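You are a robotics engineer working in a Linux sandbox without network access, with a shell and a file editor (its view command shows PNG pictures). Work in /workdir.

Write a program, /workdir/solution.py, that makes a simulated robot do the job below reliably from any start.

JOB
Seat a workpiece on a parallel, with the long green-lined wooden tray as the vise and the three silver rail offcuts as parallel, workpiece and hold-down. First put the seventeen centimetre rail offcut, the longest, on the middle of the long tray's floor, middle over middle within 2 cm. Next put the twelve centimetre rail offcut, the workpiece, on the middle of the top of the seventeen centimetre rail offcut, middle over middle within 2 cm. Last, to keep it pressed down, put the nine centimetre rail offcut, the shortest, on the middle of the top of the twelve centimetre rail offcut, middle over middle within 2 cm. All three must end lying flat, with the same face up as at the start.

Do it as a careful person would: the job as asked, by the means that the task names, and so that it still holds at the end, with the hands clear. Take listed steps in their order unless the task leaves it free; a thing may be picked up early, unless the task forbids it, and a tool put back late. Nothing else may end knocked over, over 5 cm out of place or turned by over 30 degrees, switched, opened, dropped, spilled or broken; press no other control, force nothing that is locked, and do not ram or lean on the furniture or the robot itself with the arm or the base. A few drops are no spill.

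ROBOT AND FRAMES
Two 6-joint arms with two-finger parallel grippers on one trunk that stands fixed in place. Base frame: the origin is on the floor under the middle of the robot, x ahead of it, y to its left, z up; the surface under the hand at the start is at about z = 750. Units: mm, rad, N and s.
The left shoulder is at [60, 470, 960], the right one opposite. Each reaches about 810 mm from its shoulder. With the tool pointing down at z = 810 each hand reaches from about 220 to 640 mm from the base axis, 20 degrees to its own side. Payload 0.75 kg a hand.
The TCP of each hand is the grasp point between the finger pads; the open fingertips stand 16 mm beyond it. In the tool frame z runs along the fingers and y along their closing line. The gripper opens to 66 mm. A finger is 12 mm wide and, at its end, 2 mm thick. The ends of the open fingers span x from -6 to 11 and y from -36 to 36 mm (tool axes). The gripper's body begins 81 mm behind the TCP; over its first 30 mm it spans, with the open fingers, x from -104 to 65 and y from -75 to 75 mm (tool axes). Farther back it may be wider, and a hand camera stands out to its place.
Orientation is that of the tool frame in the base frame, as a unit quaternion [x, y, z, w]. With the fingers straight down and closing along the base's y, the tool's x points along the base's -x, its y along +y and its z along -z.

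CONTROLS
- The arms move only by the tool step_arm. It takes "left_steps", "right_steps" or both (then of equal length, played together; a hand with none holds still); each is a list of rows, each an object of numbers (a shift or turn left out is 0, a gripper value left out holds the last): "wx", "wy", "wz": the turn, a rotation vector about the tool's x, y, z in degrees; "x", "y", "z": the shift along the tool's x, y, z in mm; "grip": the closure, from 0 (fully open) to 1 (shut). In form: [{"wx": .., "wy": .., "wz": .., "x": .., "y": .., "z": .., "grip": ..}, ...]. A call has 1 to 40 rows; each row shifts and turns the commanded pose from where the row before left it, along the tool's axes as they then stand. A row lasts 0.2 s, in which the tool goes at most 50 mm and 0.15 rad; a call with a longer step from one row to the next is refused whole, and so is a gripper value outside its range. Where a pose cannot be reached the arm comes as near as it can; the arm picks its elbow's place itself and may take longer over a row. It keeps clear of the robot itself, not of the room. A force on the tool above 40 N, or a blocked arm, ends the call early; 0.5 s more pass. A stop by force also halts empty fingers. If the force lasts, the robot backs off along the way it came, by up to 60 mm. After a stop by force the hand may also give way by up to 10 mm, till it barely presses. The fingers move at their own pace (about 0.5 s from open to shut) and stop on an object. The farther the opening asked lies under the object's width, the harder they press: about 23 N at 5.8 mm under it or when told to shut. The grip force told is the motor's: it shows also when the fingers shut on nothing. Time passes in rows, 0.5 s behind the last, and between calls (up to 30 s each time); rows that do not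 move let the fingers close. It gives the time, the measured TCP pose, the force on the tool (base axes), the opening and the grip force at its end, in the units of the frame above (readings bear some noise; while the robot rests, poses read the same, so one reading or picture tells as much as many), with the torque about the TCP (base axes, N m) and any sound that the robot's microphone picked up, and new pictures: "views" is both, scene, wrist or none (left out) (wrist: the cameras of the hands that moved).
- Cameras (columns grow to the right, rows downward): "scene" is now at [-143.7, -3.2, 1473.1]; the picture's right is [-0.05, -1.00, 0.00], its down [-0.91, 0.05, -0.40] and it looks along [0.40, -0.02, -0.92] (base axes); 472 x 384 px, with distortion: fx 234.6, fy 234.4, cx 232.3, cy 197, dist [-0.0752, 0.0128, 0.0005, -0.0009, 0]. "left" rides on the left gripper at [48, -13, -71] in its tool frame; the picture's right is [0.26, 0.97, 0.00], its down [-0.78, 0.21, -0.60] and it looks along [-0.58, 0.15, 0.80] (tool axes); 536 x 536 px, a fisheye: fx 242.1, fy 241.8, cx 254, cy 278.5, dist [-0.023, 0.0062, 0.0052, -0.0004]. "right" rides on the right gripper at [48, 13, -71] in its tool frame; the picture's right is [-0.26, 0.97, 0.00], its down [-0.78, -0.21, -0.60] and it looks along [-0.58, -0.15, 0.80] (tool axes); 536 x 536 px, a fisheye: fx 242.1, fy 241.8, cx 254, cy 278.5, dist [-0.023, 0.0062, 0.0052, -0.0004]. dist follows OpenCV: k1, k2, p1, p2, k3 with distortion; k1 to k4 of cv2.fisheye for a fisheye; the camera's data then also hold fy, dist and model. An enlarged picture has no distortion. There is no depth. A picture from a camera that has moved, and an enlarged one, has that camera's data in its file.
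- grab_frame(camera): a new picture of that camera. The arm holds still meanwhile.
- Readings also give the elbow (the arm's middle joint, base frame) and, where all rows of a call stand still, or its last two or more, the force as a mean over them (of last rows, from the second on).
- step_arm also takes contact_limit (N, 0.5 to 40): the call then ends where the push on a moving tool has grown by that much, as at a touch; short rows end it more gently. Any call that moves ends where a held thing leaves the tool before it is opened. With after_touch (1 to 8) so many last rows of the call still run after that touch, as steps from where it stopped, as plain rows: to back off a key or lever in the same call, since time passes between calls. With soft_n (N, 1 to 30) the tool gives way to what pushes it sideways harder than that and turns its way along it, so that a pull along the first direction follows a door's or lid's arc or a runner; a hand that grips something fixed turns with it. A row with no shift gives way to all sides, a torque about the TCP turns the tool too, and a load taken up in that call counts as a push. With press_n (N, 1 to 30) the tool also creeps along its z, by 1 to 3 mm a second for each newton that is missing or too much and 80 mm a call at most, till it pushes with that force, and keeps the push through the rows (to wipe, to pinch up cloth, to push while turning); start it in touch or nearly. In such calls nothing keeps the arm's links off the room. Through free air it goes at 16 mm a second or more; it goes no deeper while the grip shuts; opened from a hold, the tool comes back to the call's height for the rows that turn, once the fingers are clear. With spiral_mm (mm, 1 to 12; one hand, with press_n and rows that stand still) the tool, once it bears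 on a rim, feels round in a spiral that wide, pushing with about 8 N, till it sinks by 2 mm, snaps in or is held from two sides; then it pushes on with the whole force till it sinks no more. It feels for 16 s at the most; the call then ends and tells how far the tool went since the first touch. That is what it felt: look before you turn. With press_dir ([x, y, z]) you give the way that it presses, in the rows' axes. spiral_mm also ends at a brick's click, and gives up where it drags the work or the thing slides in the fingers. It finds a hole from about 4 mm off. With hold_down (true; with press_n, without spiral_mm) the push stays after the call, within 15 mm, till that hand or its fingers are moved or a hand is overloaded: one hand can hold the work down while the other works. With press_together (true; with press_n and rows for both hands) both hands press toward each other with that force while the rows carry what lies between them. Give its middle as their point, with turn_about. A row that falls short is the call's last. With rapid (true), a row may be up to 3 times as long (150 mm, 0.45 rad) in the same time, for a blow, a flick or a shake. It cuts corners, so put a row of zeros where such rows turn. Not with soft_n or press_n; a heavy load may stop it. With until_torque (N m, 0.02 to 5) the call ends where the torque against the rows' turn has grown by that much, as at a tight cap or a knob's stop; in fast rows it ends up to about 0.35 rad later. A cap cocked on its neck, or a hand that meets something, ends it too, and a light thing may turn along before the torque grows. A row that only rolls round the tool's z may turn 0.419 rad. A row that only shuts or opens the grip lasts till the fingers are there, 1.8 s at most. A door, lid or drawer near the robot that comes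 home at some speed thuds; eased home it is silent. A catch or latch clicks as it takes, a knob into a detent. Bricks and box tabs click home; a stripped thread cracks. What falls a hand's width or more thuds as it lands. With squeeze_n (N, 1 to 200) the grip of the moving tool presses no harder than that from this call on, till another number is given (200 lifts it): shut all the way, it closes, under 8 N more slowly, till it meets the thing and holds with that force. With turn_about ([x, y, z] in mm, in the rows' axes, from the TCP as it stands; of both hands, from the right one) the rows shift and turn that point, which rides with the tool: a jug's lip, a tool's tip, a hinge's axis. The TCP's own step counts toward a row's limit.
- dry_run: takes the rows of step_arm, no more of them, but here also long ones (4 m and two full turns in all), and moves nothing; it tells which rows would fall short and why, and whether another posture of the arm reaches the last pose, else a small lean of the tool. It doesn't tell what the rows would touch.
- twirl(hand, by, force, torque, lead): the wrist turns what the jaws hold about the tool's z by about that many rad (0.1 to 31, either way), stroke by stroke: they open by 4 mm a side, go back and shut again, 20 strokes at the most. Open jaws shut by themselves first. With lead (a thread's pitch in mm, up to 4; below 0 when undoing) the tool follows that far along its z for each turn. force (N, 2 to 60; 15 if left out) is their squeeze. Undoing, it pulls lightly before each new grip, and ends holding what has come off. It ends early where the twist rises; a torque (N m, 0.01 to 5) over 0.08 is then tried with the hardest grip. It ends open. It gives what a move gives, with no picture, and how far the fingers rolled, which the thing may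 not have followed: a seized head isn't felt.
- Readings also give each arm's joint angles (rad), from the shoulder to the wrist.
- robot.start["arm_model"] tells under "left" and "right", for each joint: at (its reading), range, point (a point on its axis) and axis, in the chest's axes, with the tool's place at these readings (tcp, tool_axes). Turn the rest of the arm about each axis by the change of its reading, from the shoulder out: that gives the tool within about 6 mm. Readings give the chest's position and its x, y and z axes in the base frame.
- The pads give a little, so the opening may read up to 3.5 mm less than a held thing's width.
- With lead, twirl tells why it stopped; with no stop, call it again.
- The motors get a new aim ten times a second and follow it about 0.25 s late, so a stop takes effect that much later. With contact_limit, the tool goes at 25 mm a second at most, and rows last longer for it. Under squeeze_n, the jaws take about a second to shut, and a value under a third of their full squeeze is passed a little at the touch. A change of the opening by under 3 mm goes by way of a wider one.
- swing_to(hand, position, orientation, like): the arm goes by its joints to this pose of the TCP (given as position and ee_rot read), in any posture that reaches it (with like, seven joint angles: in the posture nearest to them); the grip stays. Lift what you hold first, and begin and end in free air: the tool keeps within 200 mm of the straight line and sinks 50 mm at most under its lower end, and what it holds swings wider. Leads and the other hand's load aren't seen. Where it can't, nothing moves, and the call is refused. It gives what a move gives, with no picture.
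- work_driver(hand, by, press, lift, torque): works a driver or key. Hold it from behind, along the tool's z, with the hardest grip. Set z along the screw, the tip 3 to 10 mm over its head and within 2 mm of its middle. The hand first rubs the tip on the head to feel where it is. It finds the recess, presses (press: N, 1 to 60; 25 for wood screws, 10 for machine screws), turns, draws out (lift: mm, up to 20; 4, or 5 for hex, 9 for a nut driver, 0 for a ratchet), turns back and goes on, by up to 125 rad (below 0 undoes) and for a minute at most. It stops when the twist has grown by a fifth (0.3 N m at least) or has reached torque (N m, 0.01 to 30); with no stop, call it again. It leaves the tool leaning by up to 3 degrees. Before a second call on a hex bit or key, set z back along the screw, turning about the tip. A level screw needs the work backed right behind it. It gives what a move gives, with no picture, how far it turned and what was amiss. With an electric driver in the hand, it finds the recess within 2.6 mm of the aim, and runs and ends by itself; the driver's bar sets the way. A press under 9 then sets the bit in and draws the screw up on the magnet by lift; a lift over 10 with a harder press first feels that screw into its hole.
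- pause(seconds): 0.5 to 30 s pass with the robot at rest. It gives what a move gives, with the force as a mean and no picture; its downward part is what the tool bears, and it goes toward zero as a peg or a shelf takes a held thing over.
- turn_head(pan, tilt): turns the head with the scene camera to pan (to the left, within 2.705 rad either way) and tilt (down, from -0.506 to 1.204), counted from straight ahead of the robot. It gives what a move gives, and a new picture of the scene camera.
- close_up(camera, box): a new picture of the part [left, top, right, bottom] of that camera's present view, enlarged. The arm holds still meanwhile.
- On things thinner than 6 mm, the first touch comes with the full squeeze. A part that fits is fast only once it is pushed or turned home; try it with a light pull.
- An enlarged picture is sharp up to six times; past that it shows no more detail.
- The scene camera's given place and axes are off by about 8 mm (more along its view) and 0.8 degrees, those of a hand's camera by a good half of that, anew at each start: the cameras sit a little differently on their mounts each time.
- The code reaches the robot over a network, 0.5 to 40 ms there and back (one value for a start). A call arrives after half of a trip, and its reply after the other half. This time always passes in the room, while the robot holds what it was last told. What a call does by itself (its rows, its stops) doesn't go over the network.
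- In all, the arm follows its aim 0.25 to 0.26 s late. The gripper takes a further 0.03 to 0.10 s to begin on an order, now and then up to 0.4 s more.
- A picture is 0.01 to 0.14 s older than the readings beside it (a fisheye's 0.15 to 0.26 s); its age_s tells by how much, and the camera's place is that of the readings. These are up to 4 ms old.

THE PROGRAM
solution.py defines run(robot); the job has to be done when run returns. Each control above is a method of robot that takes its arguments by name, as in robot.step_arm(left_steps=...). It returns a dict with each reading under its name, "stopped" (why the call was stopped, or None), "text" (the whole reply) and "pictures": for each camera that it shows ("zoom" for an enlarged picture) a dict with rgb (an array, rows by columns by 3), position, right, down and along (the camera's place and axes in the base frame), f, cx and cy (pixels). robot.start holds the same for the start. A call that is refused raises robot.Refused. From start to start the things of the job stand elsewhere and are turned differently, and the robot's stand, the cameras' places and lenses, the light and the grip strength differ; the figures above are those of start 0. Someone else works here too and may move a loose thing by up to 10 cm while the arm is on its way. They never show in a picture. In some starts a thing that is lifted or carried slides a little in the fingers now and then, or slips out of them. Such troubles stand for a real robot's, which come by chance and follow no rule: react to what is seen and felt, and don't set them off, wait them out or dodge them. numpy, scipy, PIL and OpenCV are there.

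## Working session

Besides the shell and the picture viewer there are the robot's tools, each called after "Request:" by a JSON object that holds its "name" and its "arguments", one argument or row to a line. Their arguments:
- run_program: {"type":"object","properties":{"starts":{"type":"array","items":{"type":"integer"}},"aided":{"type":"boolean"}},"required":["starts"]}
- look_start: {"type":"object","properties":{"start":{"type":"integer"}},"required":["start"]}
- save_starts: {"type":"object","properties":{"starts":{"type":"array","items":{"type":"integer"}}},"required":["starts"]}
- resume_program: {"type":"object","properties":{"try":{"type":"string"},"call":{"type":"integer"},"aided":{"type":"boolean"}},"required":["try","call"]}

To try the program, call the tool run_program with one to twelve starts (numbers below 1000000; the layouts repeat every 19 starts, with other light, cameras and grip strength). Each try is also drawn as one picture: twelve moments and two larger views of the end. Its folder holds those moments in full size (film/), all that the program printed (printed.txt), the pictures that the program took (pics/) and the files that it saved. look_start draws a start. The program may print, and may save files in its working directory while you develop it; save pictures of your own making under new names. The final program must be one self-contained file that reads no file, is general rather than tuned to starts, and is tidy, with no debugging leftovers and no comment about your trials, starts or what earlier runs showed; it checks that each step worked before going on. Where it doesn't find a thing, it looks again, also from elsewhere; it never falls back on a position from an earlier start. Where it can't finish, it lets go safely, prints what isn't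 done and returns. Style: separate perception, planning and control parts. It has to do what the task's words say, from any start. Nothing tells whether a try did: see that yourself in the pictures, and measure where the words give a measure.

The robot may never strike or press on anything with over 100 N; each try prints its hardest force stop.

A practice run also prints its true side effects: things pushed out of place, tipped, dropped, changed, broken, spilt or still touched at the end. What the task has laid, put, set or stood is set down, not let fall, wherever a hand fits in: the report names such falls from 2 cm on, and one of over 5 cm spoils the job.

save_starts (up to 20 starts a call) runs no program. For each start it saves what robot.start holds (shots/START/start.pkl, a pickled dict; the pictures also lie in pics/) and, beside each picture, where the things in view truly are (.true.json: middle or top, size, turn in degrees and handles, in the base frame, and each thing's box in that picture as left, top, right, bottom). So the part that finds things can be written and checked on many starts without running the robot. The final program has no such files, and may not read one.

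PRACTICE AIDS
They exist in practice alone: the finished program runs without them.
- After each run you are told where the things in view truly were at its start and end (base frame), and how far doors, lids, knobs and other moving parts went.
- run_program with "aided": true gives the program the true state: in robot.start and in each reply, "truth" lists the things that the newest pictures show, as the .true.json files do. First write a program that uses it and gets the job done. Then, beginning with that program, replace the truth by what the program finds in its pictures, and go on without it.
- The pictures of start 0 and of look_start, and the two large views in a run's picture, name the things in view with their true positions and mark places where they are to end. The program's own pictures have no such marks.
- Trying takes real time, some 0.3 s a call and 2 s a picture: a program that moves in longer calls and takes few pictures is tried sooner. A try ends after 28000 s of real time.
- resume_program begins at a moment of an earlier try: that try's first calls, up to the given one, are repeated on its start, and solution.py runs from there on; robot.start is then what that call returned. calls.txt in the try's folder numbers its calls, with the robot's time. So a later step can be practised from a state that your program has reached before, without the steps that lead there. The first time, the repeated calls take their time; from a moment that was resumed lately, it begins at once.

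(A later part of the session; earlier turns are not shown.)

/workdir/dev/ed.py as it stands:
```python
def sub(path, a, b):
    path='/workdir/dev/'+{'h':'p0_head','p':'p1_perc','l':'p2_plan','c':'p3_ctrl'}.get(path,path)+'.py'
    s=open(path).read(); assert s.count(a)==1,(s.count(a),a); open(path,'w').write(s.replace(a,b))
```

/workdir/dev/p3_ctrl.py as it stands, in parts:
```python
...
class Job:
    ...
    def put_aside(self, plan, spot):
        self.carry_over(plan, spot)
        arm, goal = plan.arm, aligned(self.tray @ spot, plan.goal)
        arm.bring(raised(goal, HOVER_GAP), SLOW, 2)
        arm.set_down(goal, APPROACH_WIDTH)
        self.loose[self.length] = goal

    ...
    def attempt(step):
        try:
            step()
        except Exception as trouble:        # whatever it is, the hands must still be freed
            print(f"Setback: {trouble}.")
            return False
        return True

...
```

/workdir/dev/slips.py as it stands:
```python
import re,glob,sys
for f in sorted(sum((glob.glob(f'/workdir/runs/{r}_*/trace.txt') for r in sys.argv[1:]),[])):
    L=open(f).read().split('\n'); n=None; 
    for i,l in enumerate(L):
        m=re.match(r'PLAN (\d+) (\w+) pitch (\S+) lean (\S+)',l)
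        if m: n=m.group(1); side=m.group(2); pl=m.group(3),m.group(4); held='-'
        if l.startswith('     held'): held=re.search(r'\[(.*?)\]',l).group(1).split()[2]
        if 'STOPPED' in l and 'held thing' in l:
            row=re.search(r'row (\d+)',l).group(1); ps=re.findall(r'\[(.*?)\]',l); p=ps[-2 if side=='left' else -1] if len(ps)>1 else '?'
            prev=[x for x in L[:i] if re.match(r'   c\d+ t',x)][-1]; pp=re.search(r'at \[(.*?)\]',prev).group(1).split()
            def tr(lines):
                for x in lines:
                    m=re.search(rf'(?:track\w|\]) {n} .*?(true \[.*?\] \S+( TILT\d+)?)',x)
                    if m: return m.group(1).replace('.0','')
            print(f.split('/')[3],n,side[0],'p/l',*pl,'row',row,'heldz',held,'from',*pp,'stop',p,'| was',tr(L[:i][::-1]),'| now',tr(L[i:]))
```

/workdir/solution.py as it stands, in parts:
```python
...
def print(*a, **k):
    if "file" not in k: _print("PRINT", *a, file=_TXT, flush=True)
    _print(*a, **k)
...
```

Request:
{"name": "run_program", "arguments": {
  "starts": [70,32,89,69,35,29,40,49,75,47],
  "aided": true
}}

```text
start 70: the program ran to its end; ended at 223 s after 141 calls; force stops 0; side effects: none; picture: runs/054_start70/film.png
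truly, at the start (base frame, mm): seventeen centimetre rail offcut middle [336.0, -73.0, 763.0], turned 0.0 degrees; capture tray top [435.0, 20.0, 755.0], turned -176.0 degrees; twelve centimetre rail offcut middle [307.0, -211.0, 763.0], turned -90.0 degrees; nine centimetre rail offcut middle [412.0, 352.0, 763.0], turned -90.0 degrees; clock minutes button middle [571.0, -159.0, 771.0], slid to -0.0 (shut 0.0, open 3.0); clock start button middle [571.0, -198.0, 771.0], slid to -0.0 (shut 0.0, open 3.0); capture tray middle [435.0, 20.0, 758.0], turned -176.0 degrees; eraser middle [565.0, -85.0, 756.0], turned -15.0 degrees; clock reset button middle [571.0, -237.0, 771.0], slid to -0.0 (shut 0.0, open 3.0); clock rocker middle [619.0, -220.0, 813.0], turned to -6.0 degrees (shut -6.0, open 6.0); clock power switch middle [571.0, -285.0, 772.0], slid to 14.0 (shut 0.0, open 14.0); chess clock middle [613.0, -220.0, 779.0], turned -90.0 degrees; sponge middle [600.0, 315.0, 766.0]; battery lid middle [660.0, -220.0, 778.0], turned to -0.0 degrees (shut 0.0, open 88.0); score card middle [610.0, 10.0, 750.0], turned -86.0 degrees; weighing tray middle [480.0, 470.0, 758.0], turned -90.0 degrees
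truly, at the end (base frame, mm): seventeen centimetre rail offcut middle [435.0, 20.0, 768.0], turned 4.0 degrees; capture tray top [435.0, 20.0, 755.0], turned -176.0 degrees; twelve centimetre rail offcut middle [437.0, 16.0, 793.0], turned -176.0 degrees; nine centimetre rail offcut middle [434.0, 16.0, 818.0], turned -176.0 degrees; weighing tray middle [480.0, 470.0, 758.0], turned -90.0 degrees; kitchen scale tare button middle [614.0, 415.0, 769.0], slid to -0.0 (shut 0.0, open 2.0); sponge middle [600.0, 315.0, 766.0]; clock rocker middle [619.0, -220.0, 813.0], turned to -6.0 degrees (shut -6.0, open 6.0); clock start button middle [571.0, -198.0, 771.0], slid to -0.0 (shut 0.0, open 3.0); black king middle [658.0, -513.0, 834.0], turned -96.0 degrees; chess clock middle [613.0, -220.0, 779.0], turned -90.0 degrees; clock minutes button middle [571.0, -159.0, 771.0], slid to -0.0 (shut 0.0, open 3.0)
truly, parts that move: clock minutes button slides from 0 (shut) to 3 (open) mm: -0 at the start, -0 to -0 on the way, -0 at the end; clock start button slides from 0 (shut) to 3 (open) mm: -0 at the start, -0 to -0 on the way, -0 at the end; clock reset button slides from 0 (shut) to 3 (open) mm: -0 at the start, -0 to -0 on the way, -0 at the end; clock rocker turns from -6 (shut) to 6 (open) degrees: -6 at the start, -6 to -6 on the way, -6 at the end; clock power switch slides from 0 (shut) to 14 (open) mm: 14 at the start, 14 to 14 on the way, 14 at the end; battery lid turns from 0 (shut) to 88 (open) degrees: -0 at the start, -0 to -0 on the way, -0 at the end; kitchen scale tare button slides from 0 (shut) to 2 (open) mm: -0 at the start, -0 to -0 on the way, -0 at the end; ink pad lid turns from 0 (shut) to 130 (open) degrees: -0 at the start, -0 to -0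 on the way, -0 at the end
The three rails are stacked in the middle of the tray.
170l15 120r15 90l10 calls 141 pics 33 t 223 real 342

start 32: the program ran to its end; ended at 223 s after 142 calls; force stops 0; side effects: none; picture: runs/054_start32/film.png
truly, at the start (base frame, mm): seventeen centimetre rail offcut middle [336.0, -73.0, 763.0], turned 0.0 degrees; capture tray top [435.0, 20.0, 755.0], turned -176.0 degrees; twelve centimetre rail offcut middle [307.0, -211.0, 763.0], turned -90.0 degrees; nine centimetre rail offcut middle [412.0, 352.0, 763.0], turned -90.0 degrees; capture tray middle [435.0, 20.0, 758.0], turned -176.0 degrees; clock minutes button middle [571.0, -159.0, 771.0], slid to -0.0 (shut 0.0, open 3.0); sponge middle [600.0, 315.0, 766.0]; eraser middle [565.0, -85.0, 756.0], turned -15.0 degrees; clock start button middle [571.0, -198.0, 771.0], slid to -0.0 (shut 0.0, open 3.0); clock reset button middle [571.0, -237.0, 771.0], slid to -0.0 (shut 0.0, open 3.0); clock rocker middle [619.0, -220.0, 813.0], turned to -6.0 degrees (shut -6.0, open 6.0); score card middle [610.0, 10.0, 750.0], turned -86.0 degrees; chess clock middle [613.0, -220.0, 779.0], turned -90.0 degrees; weighing tray middle [480.0, 470.0, 758.0], turned -90.0 degrees; rubber stamp middle [720.0, 140.0, 789.0], turned -80.0 degrees; battery lid middle [660.0, -220.0, 778.0], turned to -0.0 degrees (shut 0.0, open 88.0)
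truly, at the end (base frame, mm): seventeen centimetre rail offcut middle [434.0, 20.0, 768.0], turned 4.0 degrees; capture tray top [435.0, 20.0, 755.0], turned -176.0 degrees; twelve centimetre rail offcut middle [434.0, 15.0, 793.0], turned -176.0 degrees; nine centimetre rail offcut middle [433.0, 14.0, 818.0], turned -176.0 degrees; weighing tray middle [480.0, 470.0, 758.0], turned -90.0 degrees; sponge middle [600.0, 315.0, 766.0]; kitchen scale tare button middle [614.0, 415.0, 769.0], slid to -0.0 (shut 0.0, open 2.0); clock reset button middle [571.0, -237.0, 771.0], slid to -0.0 (shut 0.0, open 3.0); clock rocker middle [619.0, -220.0, 813.0], turned to -6.0 degrees (shut -6.0, open 6.0); clock start button middle [571.0, -198.0, 771.0], slid to -0.0 (shut 0.0, open 3.0); black king middle [658.0, -513.0, 834.0], turned -96.0 degrees; chess clock middle [613.0, -220.0, 779.0], turned -90.0 degrees; clock minutes button middle [571.0, -159.0, 771.0], slid to -0.0 (shut 0.0, open 3.0)
truly, parts that move: clock minutes button slides from 0 (shut) to 3 (open) mm: -0 at the start, -0 to -0 on the way, -0 at the end; clock start button slides from 0 (shut) to 3 (open) mm: -0 at the start, -0 to -0 on the way, -0 at the end; clock reset button slides from 0 (shut) to 3 (open) mm: -0 at the start, -0 to -0 on the way, -0 at the end; clock rocker turns from -6 (shut) to 6 (open) degrees: -6 at the start, -6 to -6 on the way, -6 at the end; battery lid turns from 0 (shut) to 88 (open) degrees: -0 at the start, -0 to -0 on the way, -0 at the end; clock power switch slides from 0 (shut) to 14 (open) mm: 14 at the start, 14 to 14 on the way, 14 at the end; kitchen scale tare button slides from 0 (shut) to 2 (open) mm: -0 at the start, -0 to -0 on the way, -0 at the end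; ink pad lid turns from 0 (shut) to 130 (open) degrees: -0 at the start, -0 to -0 on the way, -0 at the end
The three rails are stacked in the middle of the tray.
170l15 120r20 90l10 calls 142 pics 35 t 223 real 325

start 89: the program ran to its end; ended at 217 s after 138 calls; force stops 0; side effects: none; picture: runs/054_start89/film.png
truly, at the start (base frame, mm): seventeen centimetre rail offcut middle [336.0, -73.0, 763.0], turned 0.0 degrees; capture tray top [435.0, 20.0, 755.0], turned -176.0 degrees; twelve centimetre rail offcut middle [307.0, -211.0, 763.0], turned -90.0 degrees; nine centimetre rail offcut middle [412.0, 352.0, 763.0], turned -90.0 degrees; clock minutes button middle [571.0, -159.0, 771.0], slid to -0.0 (shut 0.0, open 3.0); clock start button middle [571.0, -198.0, 771.0], slid to -0.0 (shut 0.0, open 3.0); capture tray middle [435.0, 20.0, 758.0], turned -176.0 degrees; clock reset button middle [571.0, -237.0, 771.0], slid to -0.0 (shut 0.0, open 3.0); eraser middle [565.0, -85.0, 756.0], turned -15.0 degrees; clock rocker middle [619.0, -220.0, 813.0], turned to -6.0 degrees (shut -6.0, open 6.0); chess clock middle [613.0, -220.0, 779.0], turned -90.0 degrees; battery lid middle [660.0, -220.0, 778.0], turned to -0.0 degrees (shut 0.0, open 88.0); score card middle [610.0, 10.0, 750.0], turned -86.0 degrees; sponge middle [600.0, 315.0, 766.0]; weighing tray middle [480.0, 470.0, 758.0], turned -90.0 degrees; pencil middle [685.0, 10.0, 754.0], turned -96.0 degrees
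truly, at the end (base frame, mm): seventeen centimetre rail offcut middle [434.0, 20.0, 768.0], turned 4.0 degrees; capture tray top [435.0, 20.0, 755.0], turned -176.0 degrees; twelve centimetre rail offcut middle [435.0, 16.0, 793.0], turned -176.0 degrees; nine centimetre rail offcut middle [434.0, 14.0, 818.0], turned -176.0 degrees; weighing tray middle [480.0, 470.0, 758.0], turned -90.0 degrees; sponge middle [600.0, 315.0, 766.0]; kitchen scale tare button middle [614.0, 415.0, 769.0], slid to -0.0 (shut 0.0, open 2.0); clock reset button middle [571.0, -237.0, 771.0], slid to -0.0 (shut 0.0, open 3.0); clock rocker middle [619.0, -220.0, 813.0], turned to -6.0 degrees (shut -6.0, open 6.0); clock start button middle [571.0, -198.0, 771.0], slid to -0.0 (shut 0.0, open 3.0); black king middle [658.0, -513.0, 834.0], turned -96.0 degrees; chess clock middle [613.0, -220.0, 779.0], turned -90.0 degrees
truly, parts that move: clock minutes button slides from 0 (shut) to 3 (open) mm: -0 at the start, -0 to -0 on the way, -0 at the end; clock start button slides from 0 (shut) to 3 (open) mm: -0 at the start, -0 to -0 on the way, -0 at the end; clock reset button slides from 0 (shut) to 3 (open) mm: -0 at the start, -0 to -0 on the way, -0 at the end; clock rocker turns from -6 (shut) to 6 (open) degrees: -6 at the start, -6 to -6 on the way, -6 at the end; battery lid turns from 0 (shut) to 88 (open) degrees: -0 at the start, -0 to -0 on the way, -0 at the end; kitchen scale tare button slides from 0 (shut) to 2 (open) mm: -0 at the start, -0 to -0 on the way, -0 at the end; clock power switch slides from 0 (shut) to 14 (open) mm: 14 at the start, 14 to 14 on the way, 14 at the end; ink pad lid turns from 0 (shut) to 130 (open) degrees: -0 at the start, -0 to -0 on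 the way, -0 at the end
The three rails are stacked in the middle of the tray.
170l15 120r15 90l10 calls 138 pics 34 t 217 real 312

start 69: the program ran to its end; ended at 244 s after 148 calls; force stops 0; side effects: none; picture: runs/054_start69/film.png
truly, at the start (base frame, mm): seventeen centimetre rail offcut middle [290.0, -101.0, 763.0], turned 0.0 degrees; capture tray top [434.0, -44.0, 755.0], turned -175.0 degrees; twelve centimetre rail offcut middle [314.0, -300.0, 763.0], turned -90.0 degrees; nine centimetre rail offcut middle [427.0, 140.0, 763.0], turned -90.0 degrees; capture tray middle [434.0, -44.0, 758.0], turned -175.0 degrees; score card middle [610.0, -40.0, 750.0], turned -86.0 degrees; eraser middle [565.0, -135.0, 756.0], turned -15.0 degrees; sponge middle [600.0, 265.0, 766.0]; clock start button middle [571.0, -248.0, 771.0], slid to -0.0 (shut 0.0, open 3.0); clock rocker middle [619.0, -270.0, 813.0], turned to -6.0 degrees (shut -6.0, open 6.0); clock reset button middle [571.0, -287.0, 771.0], slid to -0.0 (shut 0.0, open 3.0); clock minutes button middle [571.0, -209.0, 771.0], slid to -0.0 (shut 0.0, open 3.0); clock power switch middle [571.0, -335.0, 772.0], slid to 14.0 (shut 0.0, open 14.0); pencil middle [685.0, -40.0, 754.0], turned -96.0 degrees; rubber stamp middle [720.0, 90.0, 789.0], turned -80.0 degrees; chess clock middle [613.0, -270.0, 779.0], turned -90.0 degrees
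truly, at the end (base frame, mm): seventeen centimetre rail offcut middle [434.0, -44.0, 768.0], turned 4.0 degrees; capture tray top [434.0, -44.0, 755.0], turned -175.0 degrees; twelve centimetre rail offcut middle [435.0, -45.0, 793.0], turned -176.0 degrees; nine centimetre rail offcut middle [434.0, -46.0, 818.0], turned -176.0 degrees; weighing tray middle [480.0, 420.0, 758.0], turned -90.0 degrees; clock start button middle [571.0, -248.0, 771.0], slid to -0.0 (shut 0.0, open 3.0); kitchen scale tare button middle [614.0, 365.0, 769.0], slid to -0.0 (shut 0.0, open 2.0); clock rocker middle [619.0, -270.0, 813.0], turned to -6.0 degrees (shut -6.0, open 6.0); sponge middle [600.0, 265.0, 766.0]; chess clock middle [613.0, -270.0, 779.0], turned -90.0 degrees; black king middle [658.0, -563.0, 834.0], turned -96.0 degrees
truly, parts that move: clock start button slides from 0 (shut) to 3 (open) mm: -0 at the start, -0 to -0 on the way, -0 at the end; clock rocker turns from -6 (shut) to 6 (open) degrees: -6 at the start, -6 to -6 on the way, -6 at the end; clock reset button slides from 0 (shut) to 3 (open) mm: -0 at the start, -0 to -0 on the way, -0 at the end; clock minutes button slides from 0 (shut) to 3 (open) mm: -0 at the start, -0 to -0 on the way, -0 at the end; clock power switch slides from 0 (shut) to 14 (open) mm: 14 at the start, 14 to 14 on the way, 14 at the end; battery lid turns from 0 (shut) to 88 (open) degrees: -0 at the start, -0 to -0 on the way, -0 at the end; kitchen scale tare button slides from 0 (shut) to 2 (open) mm: -0 at the start, -0 to -0 on the way, -0 at the end; battery lid catch slides from 0 (shut) to 9 (open) mm: 0 at the start, 0 to 0 on the way, 0 at the end
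Setback: the rail is not seen under the hand.
The three rails are stacked in the middle of the tray.
170r5 120r5 120r5 90l25 calls 148 pics 38 t 244 real 367

start 35: the program ran to its end; ended at 218 s after 155 calls; force stops 0; side effects: none; picture: runs/054_start35/film.png
truly, at the start (base frame, mm): seventeen centimetre rail offcut middle [206.0, -70.0, 763.0], turned 0.0 degrees; capture tray top [330.0, -50.0, 755.0], turned 0.0 degrees; twelve centimetre rail offcut middle [283.0, -377.0, 763.0], turned -90.0 degrees; nine centimetre rail offcut middle [382.0, 171.0, 763.0], turned -90.0 degrees; clock rocker middle [519.0, -320.0, 813.0], turned to -6.0 degrees (shut -6.0, open 6.0); capture tray middle [330.0, -50.0, 758.0], turned 0.0 degrees; clock reset button middle [471.0, -337.0, 771.0], slid to -0.0 (shut 0.0, open 3.0); clock power switch middle [471.0, -385.0, 772.0], slid to 14.0 (shut 0.0, open 14.0); clock start button middle [471.0, -298.0, 771.0], slid to -0.0 (shut 0.0, open 3.0); chess clock middle [513.0, -320.0, 779.0], turned -90.0 degrees; battery lid catch middle [566.0, -358.0, 781.0], slid to 0.0 (shut 0.0, open 9.0); battery lid middle [560.0, -320.0, 778.0], turned to -0.0 degrees (shut 0.0, open 88.0); clock minutes button middle [471.0, -259.0, 771.0], slid to -0.0 (shut 0.0, open 3.0); score card middle [510.0, -90.0, 750.0], turned -86.0 degrees; eraser middle [465.0, -185.0, 756.0], turned -15.0 degrees; sponge middle [500.0, 215.0, 766.0]
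truly, at the end (base frame, mm): seventeen centimetre rail offcut middle [334.0, -50.0, 768.0], turned 0.0 degrees; capture tray top [330.0, -50.0, 755.0], turned 0.0 degrees; twelve centimetre rail offcut middle [334.0, -48.0, 793.0], turned 0.0 degrees; nine centimetre rail offcut middle [332.0, -50.0, 818.0], turned 179.0 degrees; weighing tray middle [380.0, 370.0, 758.0], turned -90.0 degrees; clock reset button middle [471.0, -337.0, 771.0], slid to -0.0 (shut 0.0, open 3.0); clock rocker middle [519.0, -320.0, 813.0], turned to -6.0 degrees (shut -6.0, open 6.0); clock start button middle [471.0, -298.0, 771.0], slid to -0.0 (shut 0.0, open 3.0); clock minutes button middle [471.0, -259.0, 771.0], slid to -0.0 (shut 0.0, open 3.0); chess clock middle [513.0, -320.0, 779.0], turned -90.0 degrees; kitchen scale tare button middle [514.0, 315.0, 769.0], slid to -0.0 (shut 0.0, open 2.0); battery lid middle [560.0, -320.0, 778.0], turned to -0.0 degrees (shut 0.0, open 88.0); sponge middle [500.0, 215.0, 766.0]; eraser middle [465.0, -185.0, 756.0], turned -15.0 degrees; black king middle [558.0, -613.0, 834.0], turned -96.0 degrees; kitchen scale middle [600.0, 370.0, 759.0], turned -90.0 degrees
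truly, parts that move: clock rocker turns from -6 (shut) to 6 (open) degrees: -6 at the start, -6 to -6 on the way, -6 at the end; clock reset button slides from 0 (shut) to 3 (open) mm: -0 at the start, -0 to -0 on the way, -0 at the end; clock power switch slides from 0 (shut) to 14 (open) mm: 14 at the start, 14 to 14 on the way, 14 at the end; clock start button slides from 0 (shut) to 3 (open) mm: -0 at the start, -0 to -0 on the way, -0 at the end; battery lid catch slides from 0 (shut) to 9 (open) mm: 0 at the start, 0 to 0 on the way, 0 at the end; battery lid turns from 0 (shut) to 88 (open) degrees: -0 at the start, -0 to -0 on the way, -0 at the end; clock minutes button slides from 0 (shut) to 3 (open) mm: -0 at the start, -0 to -0 on the way, -0 at the end; kitchen scale tare button slides from 0 (shut) to 2 (open) mm: -0 at the start, -0 to -0 on the way, -0 at the end
The three rails are stacked in the middle of the tray.
170r-2L-20 120r-5 90l10 calls 155 pics 33 t 218 real 343

start 29: the program ran to its end; ended at 512 s after 311 calls; force stops 0; side effects: none; picture: runs/054_start29/film.png
truly, at the start (base frame, mm): seventeen centimetre rail offcut middle [300.0, 1.0, 763.0], turned 0.0 degrees; capture tray top [469.0, 74.0, 755.0], turned -2.0 degrees; twelve centimetre rail offcut middle [433.0, -310.0, 763.0], turned -90.0 degrees; nine centimetre rail offcut middle [297.0, 158.0, 763.0], turned -90.0 degrees; clock rocker middle [619.0, -220.0, 813.0], turned to -6.0 degrees (shut -6.0, open 6.0); clock reset button middle [571.0, -237.0, 771.0], slid to -0.0 (shut 0.0, open 3.0); clock start button middle [571.0, -198.0, 771.0], slid to -0.0 (shut 0.0, open 3.0); chess clock middle [613.0, -220.0, 779.0], turned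 -90.0 degrees; capture tray middle [469.0, 74.0, 758.0], turned -2.0 degrees; eraser middle [565.0, -85.0, 756.0], turned -15.0 degrees; battery lid middle [660.0, -220.0, 778.0], turned to -0.0 degrees (shut 0.0, open 88.0); black king middle [658.0, -513.0, 834.0], turned -96.0 degrees; score card middle [610.0, 10.0, 750.0], turned -86.0 degrees; black pawn middle [713.0, -462.0, 813.0], turned -90.0 degrees; sponge middle [600.0, 315.0, 766.0]
truly, at the end (base frame, mm): seventeen centimetre rail offcut middle [470.0, 72.0, 768.0], turned -2.0 degrees; capture tray top [469.0, 74.0, 755.0], turned -3.0 degrees; twelve centimetre rail offcut middle [472.0, 72.0, 793.0], turned -2.0 degrees; nine centimetre rail offcut middle [472.0, 72.0, 818.0], turned -2.0 degrees; weighing tray middle [480.0, 470.0, 758.0], turned -90.0 degrees; kitchen scale tare button middle [614.0, 415.0, 769.0], slid to -0.0 (shut 0.0, open 2.0); sponge middle [600.0, 315.0, 766.0]; clock rocker middle [619.0, -220.0, 813.0], turned to -6.0 degrees (shut -6.0, open 6.0); black king middle [658.0, -513.0, 834.0], turned -96.0 degrees; chess clock middle [613.0, -220.0, 779.0], turned -90.0 degrees; clock minutes button middle [571.0, -159.0, 771.0], slid to -0.0 (shut 0.0, open 3.0)
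truly, parts that move: clock rocker turns from -6 (shut) to 6 (open) degrees: -6 at the start, -6 to -6 on the way, -6 at the end; clock reset button slides from 0 (shut) to 3 (open) mm: -0 at the start, -0 to -0 on the way, -0 at the end; clock start button slides from 0 (shut) to 3 (open) mm: -0 at the start, -0 to -0 on the way, -0 at the end; battery lid turns from 0 (shut) to 88 (open) degrees: -0 at the start, -0 to -0 on the way, -0 at the end; clock power switch slides from 0 (shut) to 14 (open) mm: 14 at the start, 14 to 14 on the way, 14 at the end; kitchen scale tare button slides from 0 (shut) to 2 (open) mm: -0 at the start, -0 to -0 on the way, -0 at the end; ink pad lid turns from 0 (shut) to 130 (open) degrees: -0 at the start, -0 to -0 on the way, -0 at the end; clock minutes button slides from 0 (shut) to 3 (open) mm: -0 at the start, -0 to -0 on the way, -0 at the end
Setback: the right arm was stopped (stopped in row 13 (right hand): the held thing left the tool; the commanded pose is now the measured one).
Setback: the rail lies elsewhere now.
Setback: the rail has slid to the fingertips.
The three rails are stacked in the middle of the tray.
Not confirmed: that a rail which fell has the same face up; its faces look alike.
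170l5 120r0relay 120r0relay 120r5relay 120r5relay 120l0relay 120l5 90l10 calls 311 pics 81 t 512 real 768

start 40: the program ran to its end; ended at 303 s after 185 calls; force stops 0; side effects: none; picture: runs/054_start40/film.png
truly, at the start (base frame, mm): seventeen centimetre rail offcut middle [323.0, -74.0, 763.0], turned 0.0 degrees; capture tray top [491.0, -25.0, 755.0], turned -2.0 degrees; twelve centimetre rail offcut middle [404.0, -244.0, 763.0], turned -90.0 degrees; nine centimetre rail offcut middle [432.0, 181.0, 763.0], turned -90.0 degrees; capture tray middle [491.0, -25.0, 758.0], turned -2.0 degrees; eraser middle [565.0, -185.0, 756.0], turned -15.0 degrees; clock minutes button middle [571.0, -259.0, 771.0], slid to -0.0 (shut 0.0, open 3.0); clock start button middle [571.0, -298.0, 771.0], slid to -0.0 (shut 0.0, open 3.0); clock rocker middle [619.0, -320.0, 813.0], turned to -6.0 degrees (shut -6.0, open 6.0); clock reset button middle [571.0, -337.0, 771.0], slid to -0.0 (shut 0.0, open 3.0); score card middle [610.0, -90.0, 750.0], turned -86.0 degrees; chess clock middle [613.0, -320.0, 779.0], turned -90.0 degrees; battery lid middle [660.0, -320.0, 778.0], turned to -0.0 degrees (shut 0.0, open 88.0); pencil middle [685.0, -90.0, 754.0], turned -96.0 degrees; sponge middle [600.0, 215.0, 766.0]; weighing tray middle [480.0, 370.0, 758.0], turned -90.0 degrees
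truly, at the end (base frame, mm): seventeen centimetre rail offcut middle [492.0, -27.0, 768.0], turned -2.0 degrees; capture tray top [491.0, -25.0, 755.0], turned -2.0 degrees; twelve centimetre rail offcut middle [493.0, -27.0, 793.0], turned 178.0 degrees; nine centimetre rail offcut middle [492.0, -30.0, 818.0], turned 178.0 degrees; weighing tray middle [480.0, 370.0, 758.0], turned -90.0 degrees; clock power switch middle [571.0, -385.0, 772.0], slid to 14.0 (shut 0.0, open 14.0); clock rocker middle [619.0, -320.0, 813.0], turned to -6.0 degrees (shut -6.0, open 6.0); chess clock middle [613.0, -320.0, 779.0], turned -90.0 degrees; kitchen scale tare button middle [614.0, 315.0, 769.0], slid to -0.0 (shut 0.0, open 2.0); eraser middle [565.0, -185.0, 756.0], turned -15.0 degrees; sponge middle [600.0, 215.0, 766.0]; battery lid middle [660.0, -320.0, 778.0], turned to -0.0 degrees (shut 0.0, open 88.0)
truly, parts that move: clock minutes button slides from 0 (shut) to 3 (open) mm: -0 at the start, -0 to -0 on the way, -0 at the end; clock start button slides from 0 (shut) to 3 (open) mm: -0 at the start, -0 to -0 on the way, -0 at the end; clock rocker turns from -6 (shut) to 6 (open) degrees: -6 at the start, -6 to -6 on the way, -6 at the end; clock reset button slides from 0 (shut) to 3 (open) mm: -0 at the start, -0 to -0 on the way, -0 at the end; battery lid turns from 0 (shut) to 88 (open) degrees: -0 at the start, -0 to -0 on the way, -0 at the end; kitchen scale tare button slides from 0 (shut) to 2 (open) mm: -0 at the start, -0 to -0 on the way, -0 at the end; clock power switch slides from 0 (shut) to 14 (open) mm: 14 at the start, 14 to 14 on the way, 14 at the end; battery lid catch slides from 0 (shut) to 9 (open) mm: 0 at the start, 0 to 0 on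 the way, 0 at the end
Setback: the rail lies elsewhere now.
The three rails are stacked in the middle of the tray.
170r20 120r20 120r20 90l0relay 90r20 calls 185 pics 46 t 303 real 448

start 49: the program ran to its end; ended at 207 s after 130 calls; force stops 0; side effects: none; picture: runs/054_start49/film.png
truly, at the start (base frame, mm): seventeen centimetre rail offcut middle [232.0, 87.0, 763.0], turned 0.0 degrees; capture tray top [368.0, -45.0, 755.0], turned -163.0 degrees; twelve centimetre rail offcut middle [383.0, -283.0, 763.0], turned -90.0 degrees; nine centimetre rail offcut middle [292.0, 246.0, 763.0], turned -90.0 degrees; capture tray middle [368.0, -45.0, 758.0], turned -163.0 degrees; eraser middle [515.0, -135.0, 756.0], turned -15.0 degrees; clock minutes button middle [521.0, -209.0, 771.0], slid to -0.0 (shut 0.0, open 3.0); clock start button middle [521.0, -248.0, 771.0], slid to -0.0 (shut 0.0, open 3.0); sponge middle [550.0, 265.0, 766.0]; clock rocker middle [569.0, -270.0, 813.0], turned to -6.0 degrees (shut -6.0, open 6.0); clock reset button middle [521.0, -287.0, 771.0], slid to -0.0 (shut 0.0, open 3.0); score card middle [560.0, -40.0, 750.0], turned -86.0 degrees; weighing tray middle [430.0, 420.0, 758.0], turned -90.0 degrees; chess clock middle [563.0, -270.0, 779.0], turned -90.0 degrees; kitchen scale tare button middle [564.0, 365.0, 769.0], slid to -0.0 (shut 0.0, open 2.0); clock power switch middle [521.0, -335.0, 772.0], slid to 14.0 (shut 0.0, open 14.0)
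truly, at the end (base frame, mm): seventeen centimetre rail offcut middle [368.0, -42.0, 768.0], turned 17.0 degrees; capture tray top [368.0, -45.0, 755.0], turned -163.0 degrees; twelve centimetre rail offcut middle [368.0, -41.0, 793.0], turned 18.0 degrees; nine centimetre rail offcut middle [369.0, -42.0, 818.0], turned 18.0 degrees; weighing tray middle [430.0, 420.0, 758.0], turned -90.0 degrees; clock reset button middle [521.0, -287.0, 771.0], slid to -0.0 (shut 0.0, open 3.0); clock rocker middle [569.0, -270.0, 813.0], turned to -6.0 degrees (shut -6.0, open 6.0); kitchen scale tare button middle [564.0, 365.0, 769.0], slid to -0.0 (shut 0.0, open 2.0); clock start button middle [521.0, -248.0, 771.0], slid to -0.0 (shut 0.0, open 3.0); sponge middle [550.0, 265.0, 766.0]; clock minutes button middle [521.0, -209.0, 771.0], slid to -0.0 (shut 0.0, open 3.0); chess clock middle [563.0, -270.0, 779.0], turned -90.0 degrees; black king middle [608.0, -563.0, 834.0], turned -96.0 degrees; battery lid middle [610.0, -270.0, 778.0], turned to -0.0 degrees (shut 0.0, open 88.0); eraser middle [515.0, -135.0, 756.0], turned -15.0 degrees; kitchen scale middle [650.0, 420.0, 759.0], turned -90.0 degrees
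truly, parts that move: clock minutes button slides from 0 (shut) to 3 (open) mm: -0 at the start, -0 to -0 on the way, -0 at the end; clock start button slides from 0 (shut) to 3 (open) mm: -0 at the start, -0 to -0 on the way, -0 at the end; clock rocker turns from -6 (shut) to 6 (open) degrees: -6 at the start, -6 to -6 on the way, -6 at the end; clock reset button slides from 0 (shut) to 3 (open) mm: -0 at the start, -0 to -0 on the way, -0 at the end; kitchen scale tare button slides from 0 (shut) to 2 (open) mm: -0 at the start, -0 to -0 on the way, -0 at the end; clock power switch slides from 0 (shut) to 14 (open) mm: 14 at the start, 14 to 14 on the way, 14 at the end; battery lid catch slides from 0 (shut) to 9 (open) mm: 0 at the start, 0 to 0 on the way, 0 at the end; battery lid turns from 0 (shut) to 88 (open) degrees: -0 at the start, -0 to -0 on the way, -0 at the end
The three rails are stacked in the middle of the tray.
170r5 120r0 90l10 calls 130 pics 31 t 207 real 314

start 75: the program ran to its end; ended at 336 s after 212 calls; force stops 0; side effects: none; picture: runs/054_start75/film.png
truly, at the start (base frame, mm): seventeen centimetre rail offcut middle [405.0, -33.0, 763.0], turned 0.0 degrees; capture tray top [530.0, 50.0, 755.0], turned 0.0 degrees; twelve centimetre rail offcut middle [531.0, -223.0, 763.0], turned -90.0 degrees; nine centimetre rail offcut middle [405.0, 319.0, 763.0], turned -90.0 degrees; capture tray middle [530.0, 50.0, 758.0], turned 0.0 degrees; sponge middle [700.0, 315.0, 766.0]; weighing tray middle [580.0, 470.0, 758.0], turned -90.0 degrees; score card middle [710.0, 10.0, 750.0], turned -86.0 degrees; kitchen scale tare button middle [714.0, 415.0, 769.0], slid to -0.0 (shut 0.0, open 2.0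); eraser middle [665.0, -85.0, 756.0], turned -15.0 degrees; clock rocker middle [719.0, -220.0, 813.0], turned to -6.0 degrees (shut -6.0, open 6.0)
truly, at the end (base frame, mm): seventeen centimetre rail offcut middle [532.0, 52.0, 768.0], turned 0.0 degrees; capture tray top [530.0, 50.0, 755.0], turned 0.0 degrees; twelve centimetre rail offcut middle [534.0, 53.0, 793.0], turned 0.0 degrees; nine centimetre rail offcut middle [534.0, 57.0, 818.0], turned 0.0 degrees; weighing tray middle [580.0, 470.0, 758.0], turned -90.0 degrees
truly, parts that move: kitchen scale tare button slides from 0 (shut) to 2 (open) mm: -0 at the start, -0 to -0 on the way, -0 at the end; clock rocker turns from -6 (shut) to 6 (open) degrees: -6 at the start, -6 to -6 on the way, -6 at the end; ink pad lid turns from 0 (shut) to 130 (open) degrees: -0 at the start, -0 to -0 on the way, -0 at the end; clock minutes button slides from 0 (shut) to 3 (open) mm: -0 at the start, -0 to -0 on the way, -0 at the end; clock start button slides from 0 (shut) to 3 (open) mm: -0 at the start, -0 to -0 on the way, -0 at the end; clock reset button slides from 0 (shut) to 3 (open) mm: -0 at the start, -0 to -0 on the way, -0 at the end; clock power switch slides from 0 (shut) to 14 (open) mm: 14 at the start, 14 to 14 on the way, 14 at the end; battery lid turns from 0 (shut) to 88 (open) degrees: -0 at the start, -0 to -0 on the way, -0 at the end
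Setback: the right arm has no way to move the rail.
Setback: the rail is not seen under the hand.
The three rails are stacked in the middle of the tray.
170l25 120r0relay 120r0relay 120l25 90l30 calls 212 pics 63 t 336 real 486

start 47: the program ran to its end; ended at 248 s after 156 calls; force stops 0; side effects: none; picture: runs/054_start47/film.png
truly, at the start (base frame, mm): seventeen centimetre rail offcut middle [229.0, -77.0, 763.0], turned 0.0 degrees; capture tray top [444.0, -42.0, 755.0], turned -1.0 degrees; twelve centimetre rail offcut middle [426.0, -291.0, 763.0], turned -90.0 degrees; nine centimetre rail offcut middle [321.0, 144.0, 763.0], turned -90.0 degrees; clock minutes button middle [521.0, -309.0, 771.0], slid to -0.0 (shut 0.0, open 3.0); clock start button middle [521.0, -348.0, 771.0], slid to -0.0 (shut 0.0, open 3.0); eraser middle [515.0, -235.0, 756.0], turned -15.0 degrees; clock reset button middle [521.0, -387.0, 771.0], slid to -0.0 (shut 0.0, open 3.0); clock rocker middle [569.0, -370.0, 813.0], turned to -6.0 degrees (shut -6.0, open 6.0); capture tray middle [444.0, -42.0, 758.0], turned -1.0 degrees; clock power switch middle [521.0, -435.0, 772.0], slid to 14.0 (shut 0.0, open 14.0); chess clock middle [563.0, -370.0, 779.0], turned -90.0 degrees; battery lid middle [610.0, -370.0, 778.0], turned to -0.0 degrees (shut 0.0, open 88.0); score card middle [560.0, -140.0, 750.0], turned -86.0 degrees; sponge middle [550.0, 165.0, 766.0]; pencil middle [635.0, -140.0, 754.0], turned -96.0 degrees
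truly, at the end (base frame, mm): seventeen centimetre rail offcut middle [444.0, -43.0, 768.0], turned 0.0 degrees; capture tray top [444.0, -42.0, 755.0], turned -1.0 degrees; twelve centimetre rail offcut middle [444.0, -44.0, 793.0], turned -1.0 degrees; nine centimetre rail offcut middle [443.0, -44.0, 818.0], turned -1.0 degrees; weighing tray middle [430.0, 320.0, 758.0], turned -90.0 degrees; clock reset button middle [521.0, -387.0, 771.0], slid to -0.0 (shut 0.0, open 3.0); clock rocker middle [569.0, -370.0, 813.0], turned to -6.0 degrees (shut -6.0, open 6.0); chess clock middle [563.0, -370.0, 779.0], turned -90.0 degrees; eraser middle [515.0, -235.0, 756.0], turned -15.0 degrees; kitchen scale tare button middle [564.0, 265.0, 769.0], slid to -0.0 (shut 0.0, open 2.0); battery lid middle [610.0, -370.0, 778.0], turned to -0.0 degrees (shut 0.0, open 88.0); sponge middle [550.0, 165.0, 766.0]; kitchen scale middle [650.0, 320.0, 759.0], turned -90.0 degrees
truly, parts that move: clock minutes button slides from 0 (shut) to 3 (open) mm: -0 at the start, -0 to -0 on the way, -0 at the end; clock start button slides from 0 (shut) to 3 (open) mm: -0 at the start, -0 to -0 on the way, -0 at the end; clock reset button slides from 0 (shut) to 3 (open) mm: -0 at the start, -0 to -0 on the way, -0 at the end; clock rocker turns from -6 (shut) to 6 (open) degrees: -6 at the start, -6 to -6 on the way, -6 at the end; clock power switch slides from 0 (shut) to 14 (open) mm: 14 at the start, 14 to 14 on the way, 14 at the end; battery lid turns from 0 (shut) to 88 (open) degrees: -0 at the start, -0 to -0 on the way, -0 at the end; kitchen scale tare button slides from 0 (shut) to 2 (open) mm: -0 at the start, -0 to -0 on the way, -0 at the end; battery lid catch slides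 from 0 (shut) to 9 (open) mm: 0 at the start, 0 to 0 on the way, 0 at the end
Setback: the rail is not seen under the hand.
The three rails are stacked in the middle of the tray.
170r-5L-5 120r5 90l30 90l30 calls 156 pics 39 t 248 real 393
```

```bash
cd /workdir; ls runs | tail -12; mkdir -p dev/old/v14; cp dev/p[0-3]_*.py dev/old/v14/; for s in 69 29 40 75 47; do echo == $s; grep -v '^   [cd]' runs/054_start$s/trace.txt | cut -c1-150 | grep -B3 'Setback'; done; python dev/touch.py 054 | tail -8
```

```text
053_start84
053_start89
054_start29
054_start32
054_start35
054_start40
054_start47
054_start49
054_start69
054_start70
054_start75
054_start89
== 69
PLAN 120 right pitch 5 lean 0 [ 315.1 -294.   762.5] h-178.5 p0.0 -> [430.  -33.  792.5] h95.6 p0.0
  #14 find [120] 
  #14 trackL 120 None d None si0.05/1.0 sl0.00/1.0 fr0.00/1.0 ba0.00/1.0 true [337.0, -375.0, 763.0] -93.0
PRINT Setback: the rail is not seen under the hand.
== 29
  #22 trackH 120 [ 434.  -313.2  803.1] h-3.5 p0.8 d [ 0.3 -0.8 -0.5] si1.00/0.6 sl0.97/1.0 fr0.80/0.6 ba1.00/1.0 true [433.0, -310.0, 804.0] -91.0
     held [ 2.4 -0.8  8.4] h0.2 p0.7
   STOPPED step_arm stopped in row 13 (right hand): the held thing left the tool; the comm [298.8, 399.5, 1032.8] [393.1, -149.9, 805.8]
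PRINT Setback: the right arm was stopped (stopped in row 13 (right hand): the held thing left the tool; the commanded pose is now the measured one).
--
  #27 tray [471.6  88.4 742.6] h87.9 p-0.1 si1.00/1.00 en1.00/1.00 true [469.0, 74.0, 758.0] -3.0
PLAN 120 right pitch 0 lean 0 [ 402.2 -204.7  762.5] h34.4 p0.0 -> [357.9 -14.5 762.5] h86.2 p0.0
  #30 find [120] 120 [ 447.2 -172.4  764.4] h33.4 p0.0 true [446.0, -167.0, 763.0] -54.0
PRINT Setback: the rail lies elsewhere now.
--
  #39 find [120] 120 [ 448.2 -171.6  762.8] h33.6 p0.9 true [446.0, -167.0, 763.0] -54.0
  #40 trackH 120 [ 451.6 -171.3  792. ] h34.1 p1.3 d [  0.2  -0.7 -13.5] si1.00/0.6 sl0.95/1.0 fr1.00/0.5 ba1.00/1.0 true [450.0, -167.0, 792.0] -54.0
     held [ 4.1 -0.7 20.8] h-0.5 p-4.1
PRINT Setback: the rail has slid to the fingertips.
== 40
  #14 find [120] 120 [ 404.9 -242.3  764. ] h1.1 p-1.6 true [404.0, -244.0, 763.0] -90.0
PLAN 120 right pitch 20 lean 0 [ 404.9 -242.3  764. ] h-178.9 p0.0 -> [489.7 -23.4 792.5] h88.9 p0.0
  #15 find [120] 120 [ 390.2 -188.3  762.8] h-178.3 p-0.2 true [392.0, -188.0, 763.0] -90.0
PRINT Setback: the rail lies elsewhere now.
== 75
  #5 find [170] 170 [403.4 -27.5 760.4] h88.4 p-2.0 true [405.0, -33.0, 763.0] 0.0
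  #7 tray [540.1  33.3 749.4] h89.1 p-0.0 si1.00/1.00 en1.00/1.00 true [530.0, 50.0, 758.0] 0.0
  #11 tray [540.1  33.3 749.4] h89.1 p-0.1 si1.00/1.00 en1.00/1.00 true [530.0, 50.0, 758.0] 0.0
PRINT Setback: the right arm has no way to move the rail.
--
PLAN 120 right pitch 0 lean 0 [ 530.5 -222.1  762.5] h-1.6 p0.0 -> [418.5 -32.8 762.5] h88.8 p0.0
  #29 find [120] 
  #29 trackL 120 None d None si0.44/0.9 sl0.40/1.0 fr0.00/1.0 ba0.00/1.0 true [483.0, -262.0, 763.0] -89.0
PRINT Setback: the rail is not seen under the hand.
== 47
PLAN 90 left pitch 30 lean 0 [320.5 146.4 766.1] h-179.4 p0.0 -> [444.7 -40.6 817.5] h-90.3 p0.0
  #23 find [90] 
  #23 trackL 90 None d None si0.00/1.0 sl0.05/1.0 fr0.88/1.0 ba0.00/1.0 true [323.0, 202.0, 763.0] -83.0
PRINT Setback: the rail is not seen under the hand.
054_start49 90 0.82 gaps [4.4 2.7 0.6 3.4 0.8 1.1] left [-1.3 -1.  -1.1  3.7  3.1  5.4] relax [ 0.  -0.1 -0.2] moved [ 0. -3.]
054_start29 90 1.02 gaps [4.1 3.6 1.2 1.1 0.7] left [-0.8  0.7  0.3  2.2  3.8] relax [ 0.  -0.1  0.1] moved [1. 0.]
054_start69 90 0.85 gaps [8.8 2.2 1.6 1.2 0.9] left [ 3.3 -1.3  0.1  1.7  3.4] relax [ 0.2 -0.3 -0.1] moved [ 2. -4.]
054_start29 170 0.93 gaps [6.9 4.1 0.8 0.8 0.9] left [ 1.2  0.4 -0.9  1.1  3.2] relax [-0.1  0.  -0.1] moved [-1. -1.]
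054_start35 170 1.44 gaps [6.5 4.  3.7 1.1 0.9] left [ 0.3 -0.2  1.6  1.   2.7] relax [ 0.1 -0.1 -0.1] moved [1. 1.]
054_start32 120 1.0 gaps [5.4 5.  3.8 0.6 0.7] left [-0.1  1.5  2.3  1.1  3.2] relax [-0.1  0.   0. ] moved [1. 1.]
054_start69 120 1.06 gaps [7.6 7.2 3.7 1.8 0.7 0.6] left [0.6 2.2 0.7 0.8 1.7 3.6] relax [0.1 0.  0.1] moved [2. 0.]
054_start75 90 0.88 gaps [5.4 1.9 1.7 1.  1. ] left [ 0.7 -0.8  1.   2.3  4.3] relax [-0.3 -0.2 -0.3] moved [ 0. -2.]
```

```bash
cd /workdir; grep 'PLAN\|PRINT' runs/054_start29/trace.txt | cut -c1-150; python dev/slips.py 054
```

```text
PLAN 170 left pitch 5 lean 0 [300.2   8.1 764.4] h-87.9 p0.0 -> [469.6  77.7 767.5] h-90.3 p0.0
PLAN 120 right pitch 0 lean 0 [ 430.9 -305.2  762.7] h-2.1 p0.0 -> [357.6 -14.4 762.5] h86.2 p0.0
PRINT Setback: the right arm was stopped (stopped in row 13 (right hand): the held thing left the tool; the commanded pose is now the measured one).
PLAN 120 right pitch 0 lean 0 [ 402.2 -204.7  762.5] h34.4 p0.0 -> [357.9 -14.5 762.5] h86.2 p0.0
PRINT Setback: the rail lies elsewhere now.
PLAN 120 right pitch 5 lean 0 [ 442.9 -168.1  766.5] h34.4 p0.0 -> [359.9  15.3 762.5] h86.0 p0.0
PRINT Setback: the rail has slid to the fingertips.
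PLAN 120 right pitch 5 lean 0 [ 444.6 -166.3  766.2] h34.4 p0.0 -> [360.1  15.4 762.5] h86.1 p0.0
PLAN 120 left pitch 0 lean 0 [359.2  27.  765.2] h-90.5 p0.0 -> [440.5 243.5 762.5] h-0.5 p0.0
PLAN 120 left pitch 5 lean 0 [446.8 242.7 768. ] h-0.8 p0.0 -> [479.5  77.7 792.5] h-89.3 p0.0
PLAN 90 left pitch 10 lean 0 [296.6 160.1 763.9] h-177.6 p0.0 -> [472.6  75.5 817.5] h-90.0 p0.0
PRINT The three rails are stacked in the middle of the tray.
PRINT Not confirmed: that a rail which fell has the same face up; its faces look alike.
054_start29 120 r p/l 0 0 row 13 heldz 8.4 from 436.2 -312.7 811.2 stop 393.1, -149.9, 805.8 | was true [433, -310, 804] -91 | now true [406, -203, 763] -54
```

```bash
cd /workdir/dev; PYTHONPATH=. python - <<'EOF'
from ed import sub
sub('c','''        self.balked = None          # the arm that found no way to move the rail that is due
''','''        self.setbacks = 0           # since a rail was last set down
        self.balked = None          # the arm that found no way to move the rail that is due
''')
sub('c','''        """Whether the due step has failed so often that its rail should be laid elsewhere."""
        return self.attempts[self.level] % 5 == 4
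''','''        """Whether the due step keeps failing, so that its rail should first be laid elsewhere."""
        return self.setbacks % 5 == 4
''')
sub('c','''            self.put_aside(plan, spot)
            self.stack_in_doubt = covered
''','''            self.put_aside(plan, spot)
            self.stack_in_doubt = covered
        self.setbacks = 0
''')
sub('c','''        if not job.done and not attempt(job.advance):
            attempt(job.leave)
''','''        if not job.done and not attempt(job.advance):
            job.setbacks += 1
            attempt(job.leave)
''')
EOF
cd ..; sed -n 24,32p runs/053_start79/calls.txt | cut -c1-420; cat dev/tiltcheck.py; ls runs/053_start79 runs/053_start79/film | head -40
```

```text
24 34.0 s step_arm
25 34.7 s step_arm
26 36.3 s step_arm
27 38.0 s step_arm
28 39.2 s step_arm
29 41.3 s step_arm
30 42.5 s step_arm
31 44.4 s step_arm
32 48.3 s step_arm
def run(robot):
    reply = robot.grab_frame(camera="scene")
    for thing in reply["truth"]:
        if "rail" in thing["name"]:
            print("CHECK", thing["name"].split()[0], thing.get("centre"), "yaw", thing.get("yaw"), "tilt", thing.get("tilt"))
runs/053_start79:
calls.txt
film
film.png
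fr.pkl
log.pkl
pics
printed.txt
solution.py
trace.txt

runs/053_start79/film:
00_0s.png
01_24s.png
02_60s.png
03_84s.png
04_119s.png
05_153s.png
06_208s.png
07_261s.png
08_349s.png
09_430s.png
10_556s.png
11_599s.png
```

```bash
cd /workdir; cat > dev/gripexp.tpl <<'EOF'
import numpy as np
def rails(robot):
    reply = robot.grab_frame(camera="scene")
    return {t["name"].split()[0]: (t.get("centre"), t.get("yaw"), t.get("tilt")) for t in reply["truth"] if "rail" in t["name"]}
def run(robot):
    force = FORCE
    side = min(("left", "right"), key=lambda s: robot.start[s + "_position"][2])
    step = lambda rows, **k: robot.step_arm(**{side + "_steps": rows}, **k)
    r = step([{}], squeeze_n=force)
    print("grip", r[side + "_finger_force"], r[side + "_width"])
    r = step([{"z": -14}, {"z": -14}, {}, {}, {}])
    print("lift", r["stopped"] and r["stopped"][:60], r[side + "_position"], r[side + "_width"])
    r = step([{"z": -20}] * 4, views="wrist")
    print("RESULT", force, [(t["name"].split()[0], t.get("centre"), t.get("yaw"), t.get("tilt")) for t in r["truth"] if "rail" in t["name"]])
EOF
sed 's/FORCE/7/' dev/gripexp.tpl > solution.py; cat >> solution.py <<'EOF'
    for n in (30, 7, 5, 4, 3, 2):
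        step([{"grip": 0}], squeeze_n=30)
        t0 = step([{}], squeeze_n=n)["t"]
        r = step([{"grip": 1, "z": 0.01}])
        print("close", n, round(r["t"] - t0, 2), r[side + "_width"])
EOF
```

```text
(no output)
```

Request:
{"name": "resume_program", "arguments": {
  "try": "053_start79",
  "call": 27,
  "aided": true
}}

```text
start 79: the program ran to its end; ended at 77 s after 21 calls; force stops 0; side effects: none; picture: runs/055_start79/film.png
truly, at the start (base frame, mm): seventeen centimetre rail offcut middle [253.0, 27.0, 763.0], turned 0.0 degrees; capture tray top [376.0, -114.0, 755.0], turned -6.0 degrees; twelve centimetre rail offcut middle [263.0, -292.0, 763.0], turned -90.0 degrees; nine centimetre rail offcut middle [412.0, 327.0, 763.0], turned -90.0 degrees; capture tray middle [376.0, -114.0, 758.0], turned -6.0 degrees; clock minutes button middle [521.0, -209.0, 771.0], slid to -0.0 (shut 0.0, open 3.0); eraser middle [515.0, -135.0, 756.0], turned -15.0 degrees; sponge middle [550.0, 265.0, 766.0]; clock start button middle [521.0, -248.0, 771.0], slid to -0.0 (shut 0.0, open 3.0); clock rocker middle [569.0, -270.0, 813.0], turned to -6.0 degrees (shut -6.0, open 6.0); clock reset button middle [521.0, -287.0, 771.0], slid to -0.0 (shut 0.0, open 3.0); score card middle [560.0, -40.0, 750.0], turned -86.0 degrees; chess clock middle [563.0, -270.0, 779.0], turned -90.0 degrees; clock power switch middle [521.0, -335.0, 772.0], slid to 14.0 (shut 0.0, open 14.0); weighing tray middle [430.0, 420.0, 758.0], turned -90.0 degrees; kitchen scale tare button middle [564.0, 365.0, 769.0], slid to -0.0 (shut 0.0, open 2.0)
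truly, at the end (base frame, mm): seventeen centimetre rail offcut middle [250.0, 27.0, 763.0], turned 1.0 degrees; capture tray top [376.0, -114.0, 755.0], turned -6.0 degrees; twelve centimetre rail offcut middle [263.0, -292.0, 763.0], turned -90.0 degrees; nine centimetre rail offcut middle [412.0, 327.0, 763.0], turned -90.0 degrees; capture tray middle [376.0, -114.0, 758.0], turned -6.0 degrees; weighing tray middle [430.0, 420.0, 758.0], turned -90.0 degrees; eraser middle [515.0, -135.0, 756.0], turned -15.0 degrees; score card middle [560.0, -40.0, 750.0], turned -86.0 degrees; clock minutes button middle [521.0, -209.0, 771.0], slid to -0.0 (shut 0.0, open 3.0); sponge middle [550.0, 265.0, 766.0]; clock start button middle [521.0, -248.0, 771.0], slid to -0.0 (shut 0.0, open 3.0); pencil middle [635.0, -40.0, 754.0], turned -96.0 degrees; clock reset button middle [521.0, -287.0, 771.0], slid to -0.0 (shut 0.0, open 3.0); rubber stamp middle [670.0, 90.0, 789.0], turned -80.0 degrees; clock rocker middle [569.0, -270.0, 813.0], turned to -6.0 degrees (shut -6.0, open 6.0); kitchen scale middle [650.0, 420.0, 759.0], turned -90.0 degrees
truly, parts that move: clock minutes button slides from 0 (shut) to 3 (open) mm: -0 at the start, -0 to -0 on the way, -0 at the end; clock start button slides from 0 (shut) to 3 (open) mm: -0 at the start, -0 to -0 on the way, -0 at the end; clock rocker turns from -6 (shut) to 6 (open) degrees: -6 at the start, -6 to -6 on the way, -6 at the end; clock reset button slides from 0 (shut) to 3 (open) mm: -0 at the start, -0 to -0 on the way, -0 at the end; clock power switch slides from 0 (shut) to 14 (open) mm: 14 at the start, 14 to 14 on the way, 14 at the end; kitchen scale tare button slides from 0 (shut) to 2 (open) mm: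 -0 at the start, -0 to -0 on the way, -0 at the end; battery lid turns from 0 (shut) to 88 (open) degrees: -0 at the start, -0 to -0 on the way, -0 at the end
grip 7.7 25.1
lift stopped in row 5 (right hand): the held thing left the tool; [254.1, 29.7, 822.2] 7.8
RESULT 7 [('seventeen', [250.0, 27.0, 763.0], 1.0, 0), ('twelve', [263.0, -292.0, 763.0], -90.0, 0), ('nine', [412.0, 327.0, 763.0], -90.0, 0)]
close 30 1.3 0.0
close 7 4.5 0.1
close 5 4.5 0.3
close 4 4.7 0.1
close 3 4.8 0.2
close 2 4.7 0.1
```

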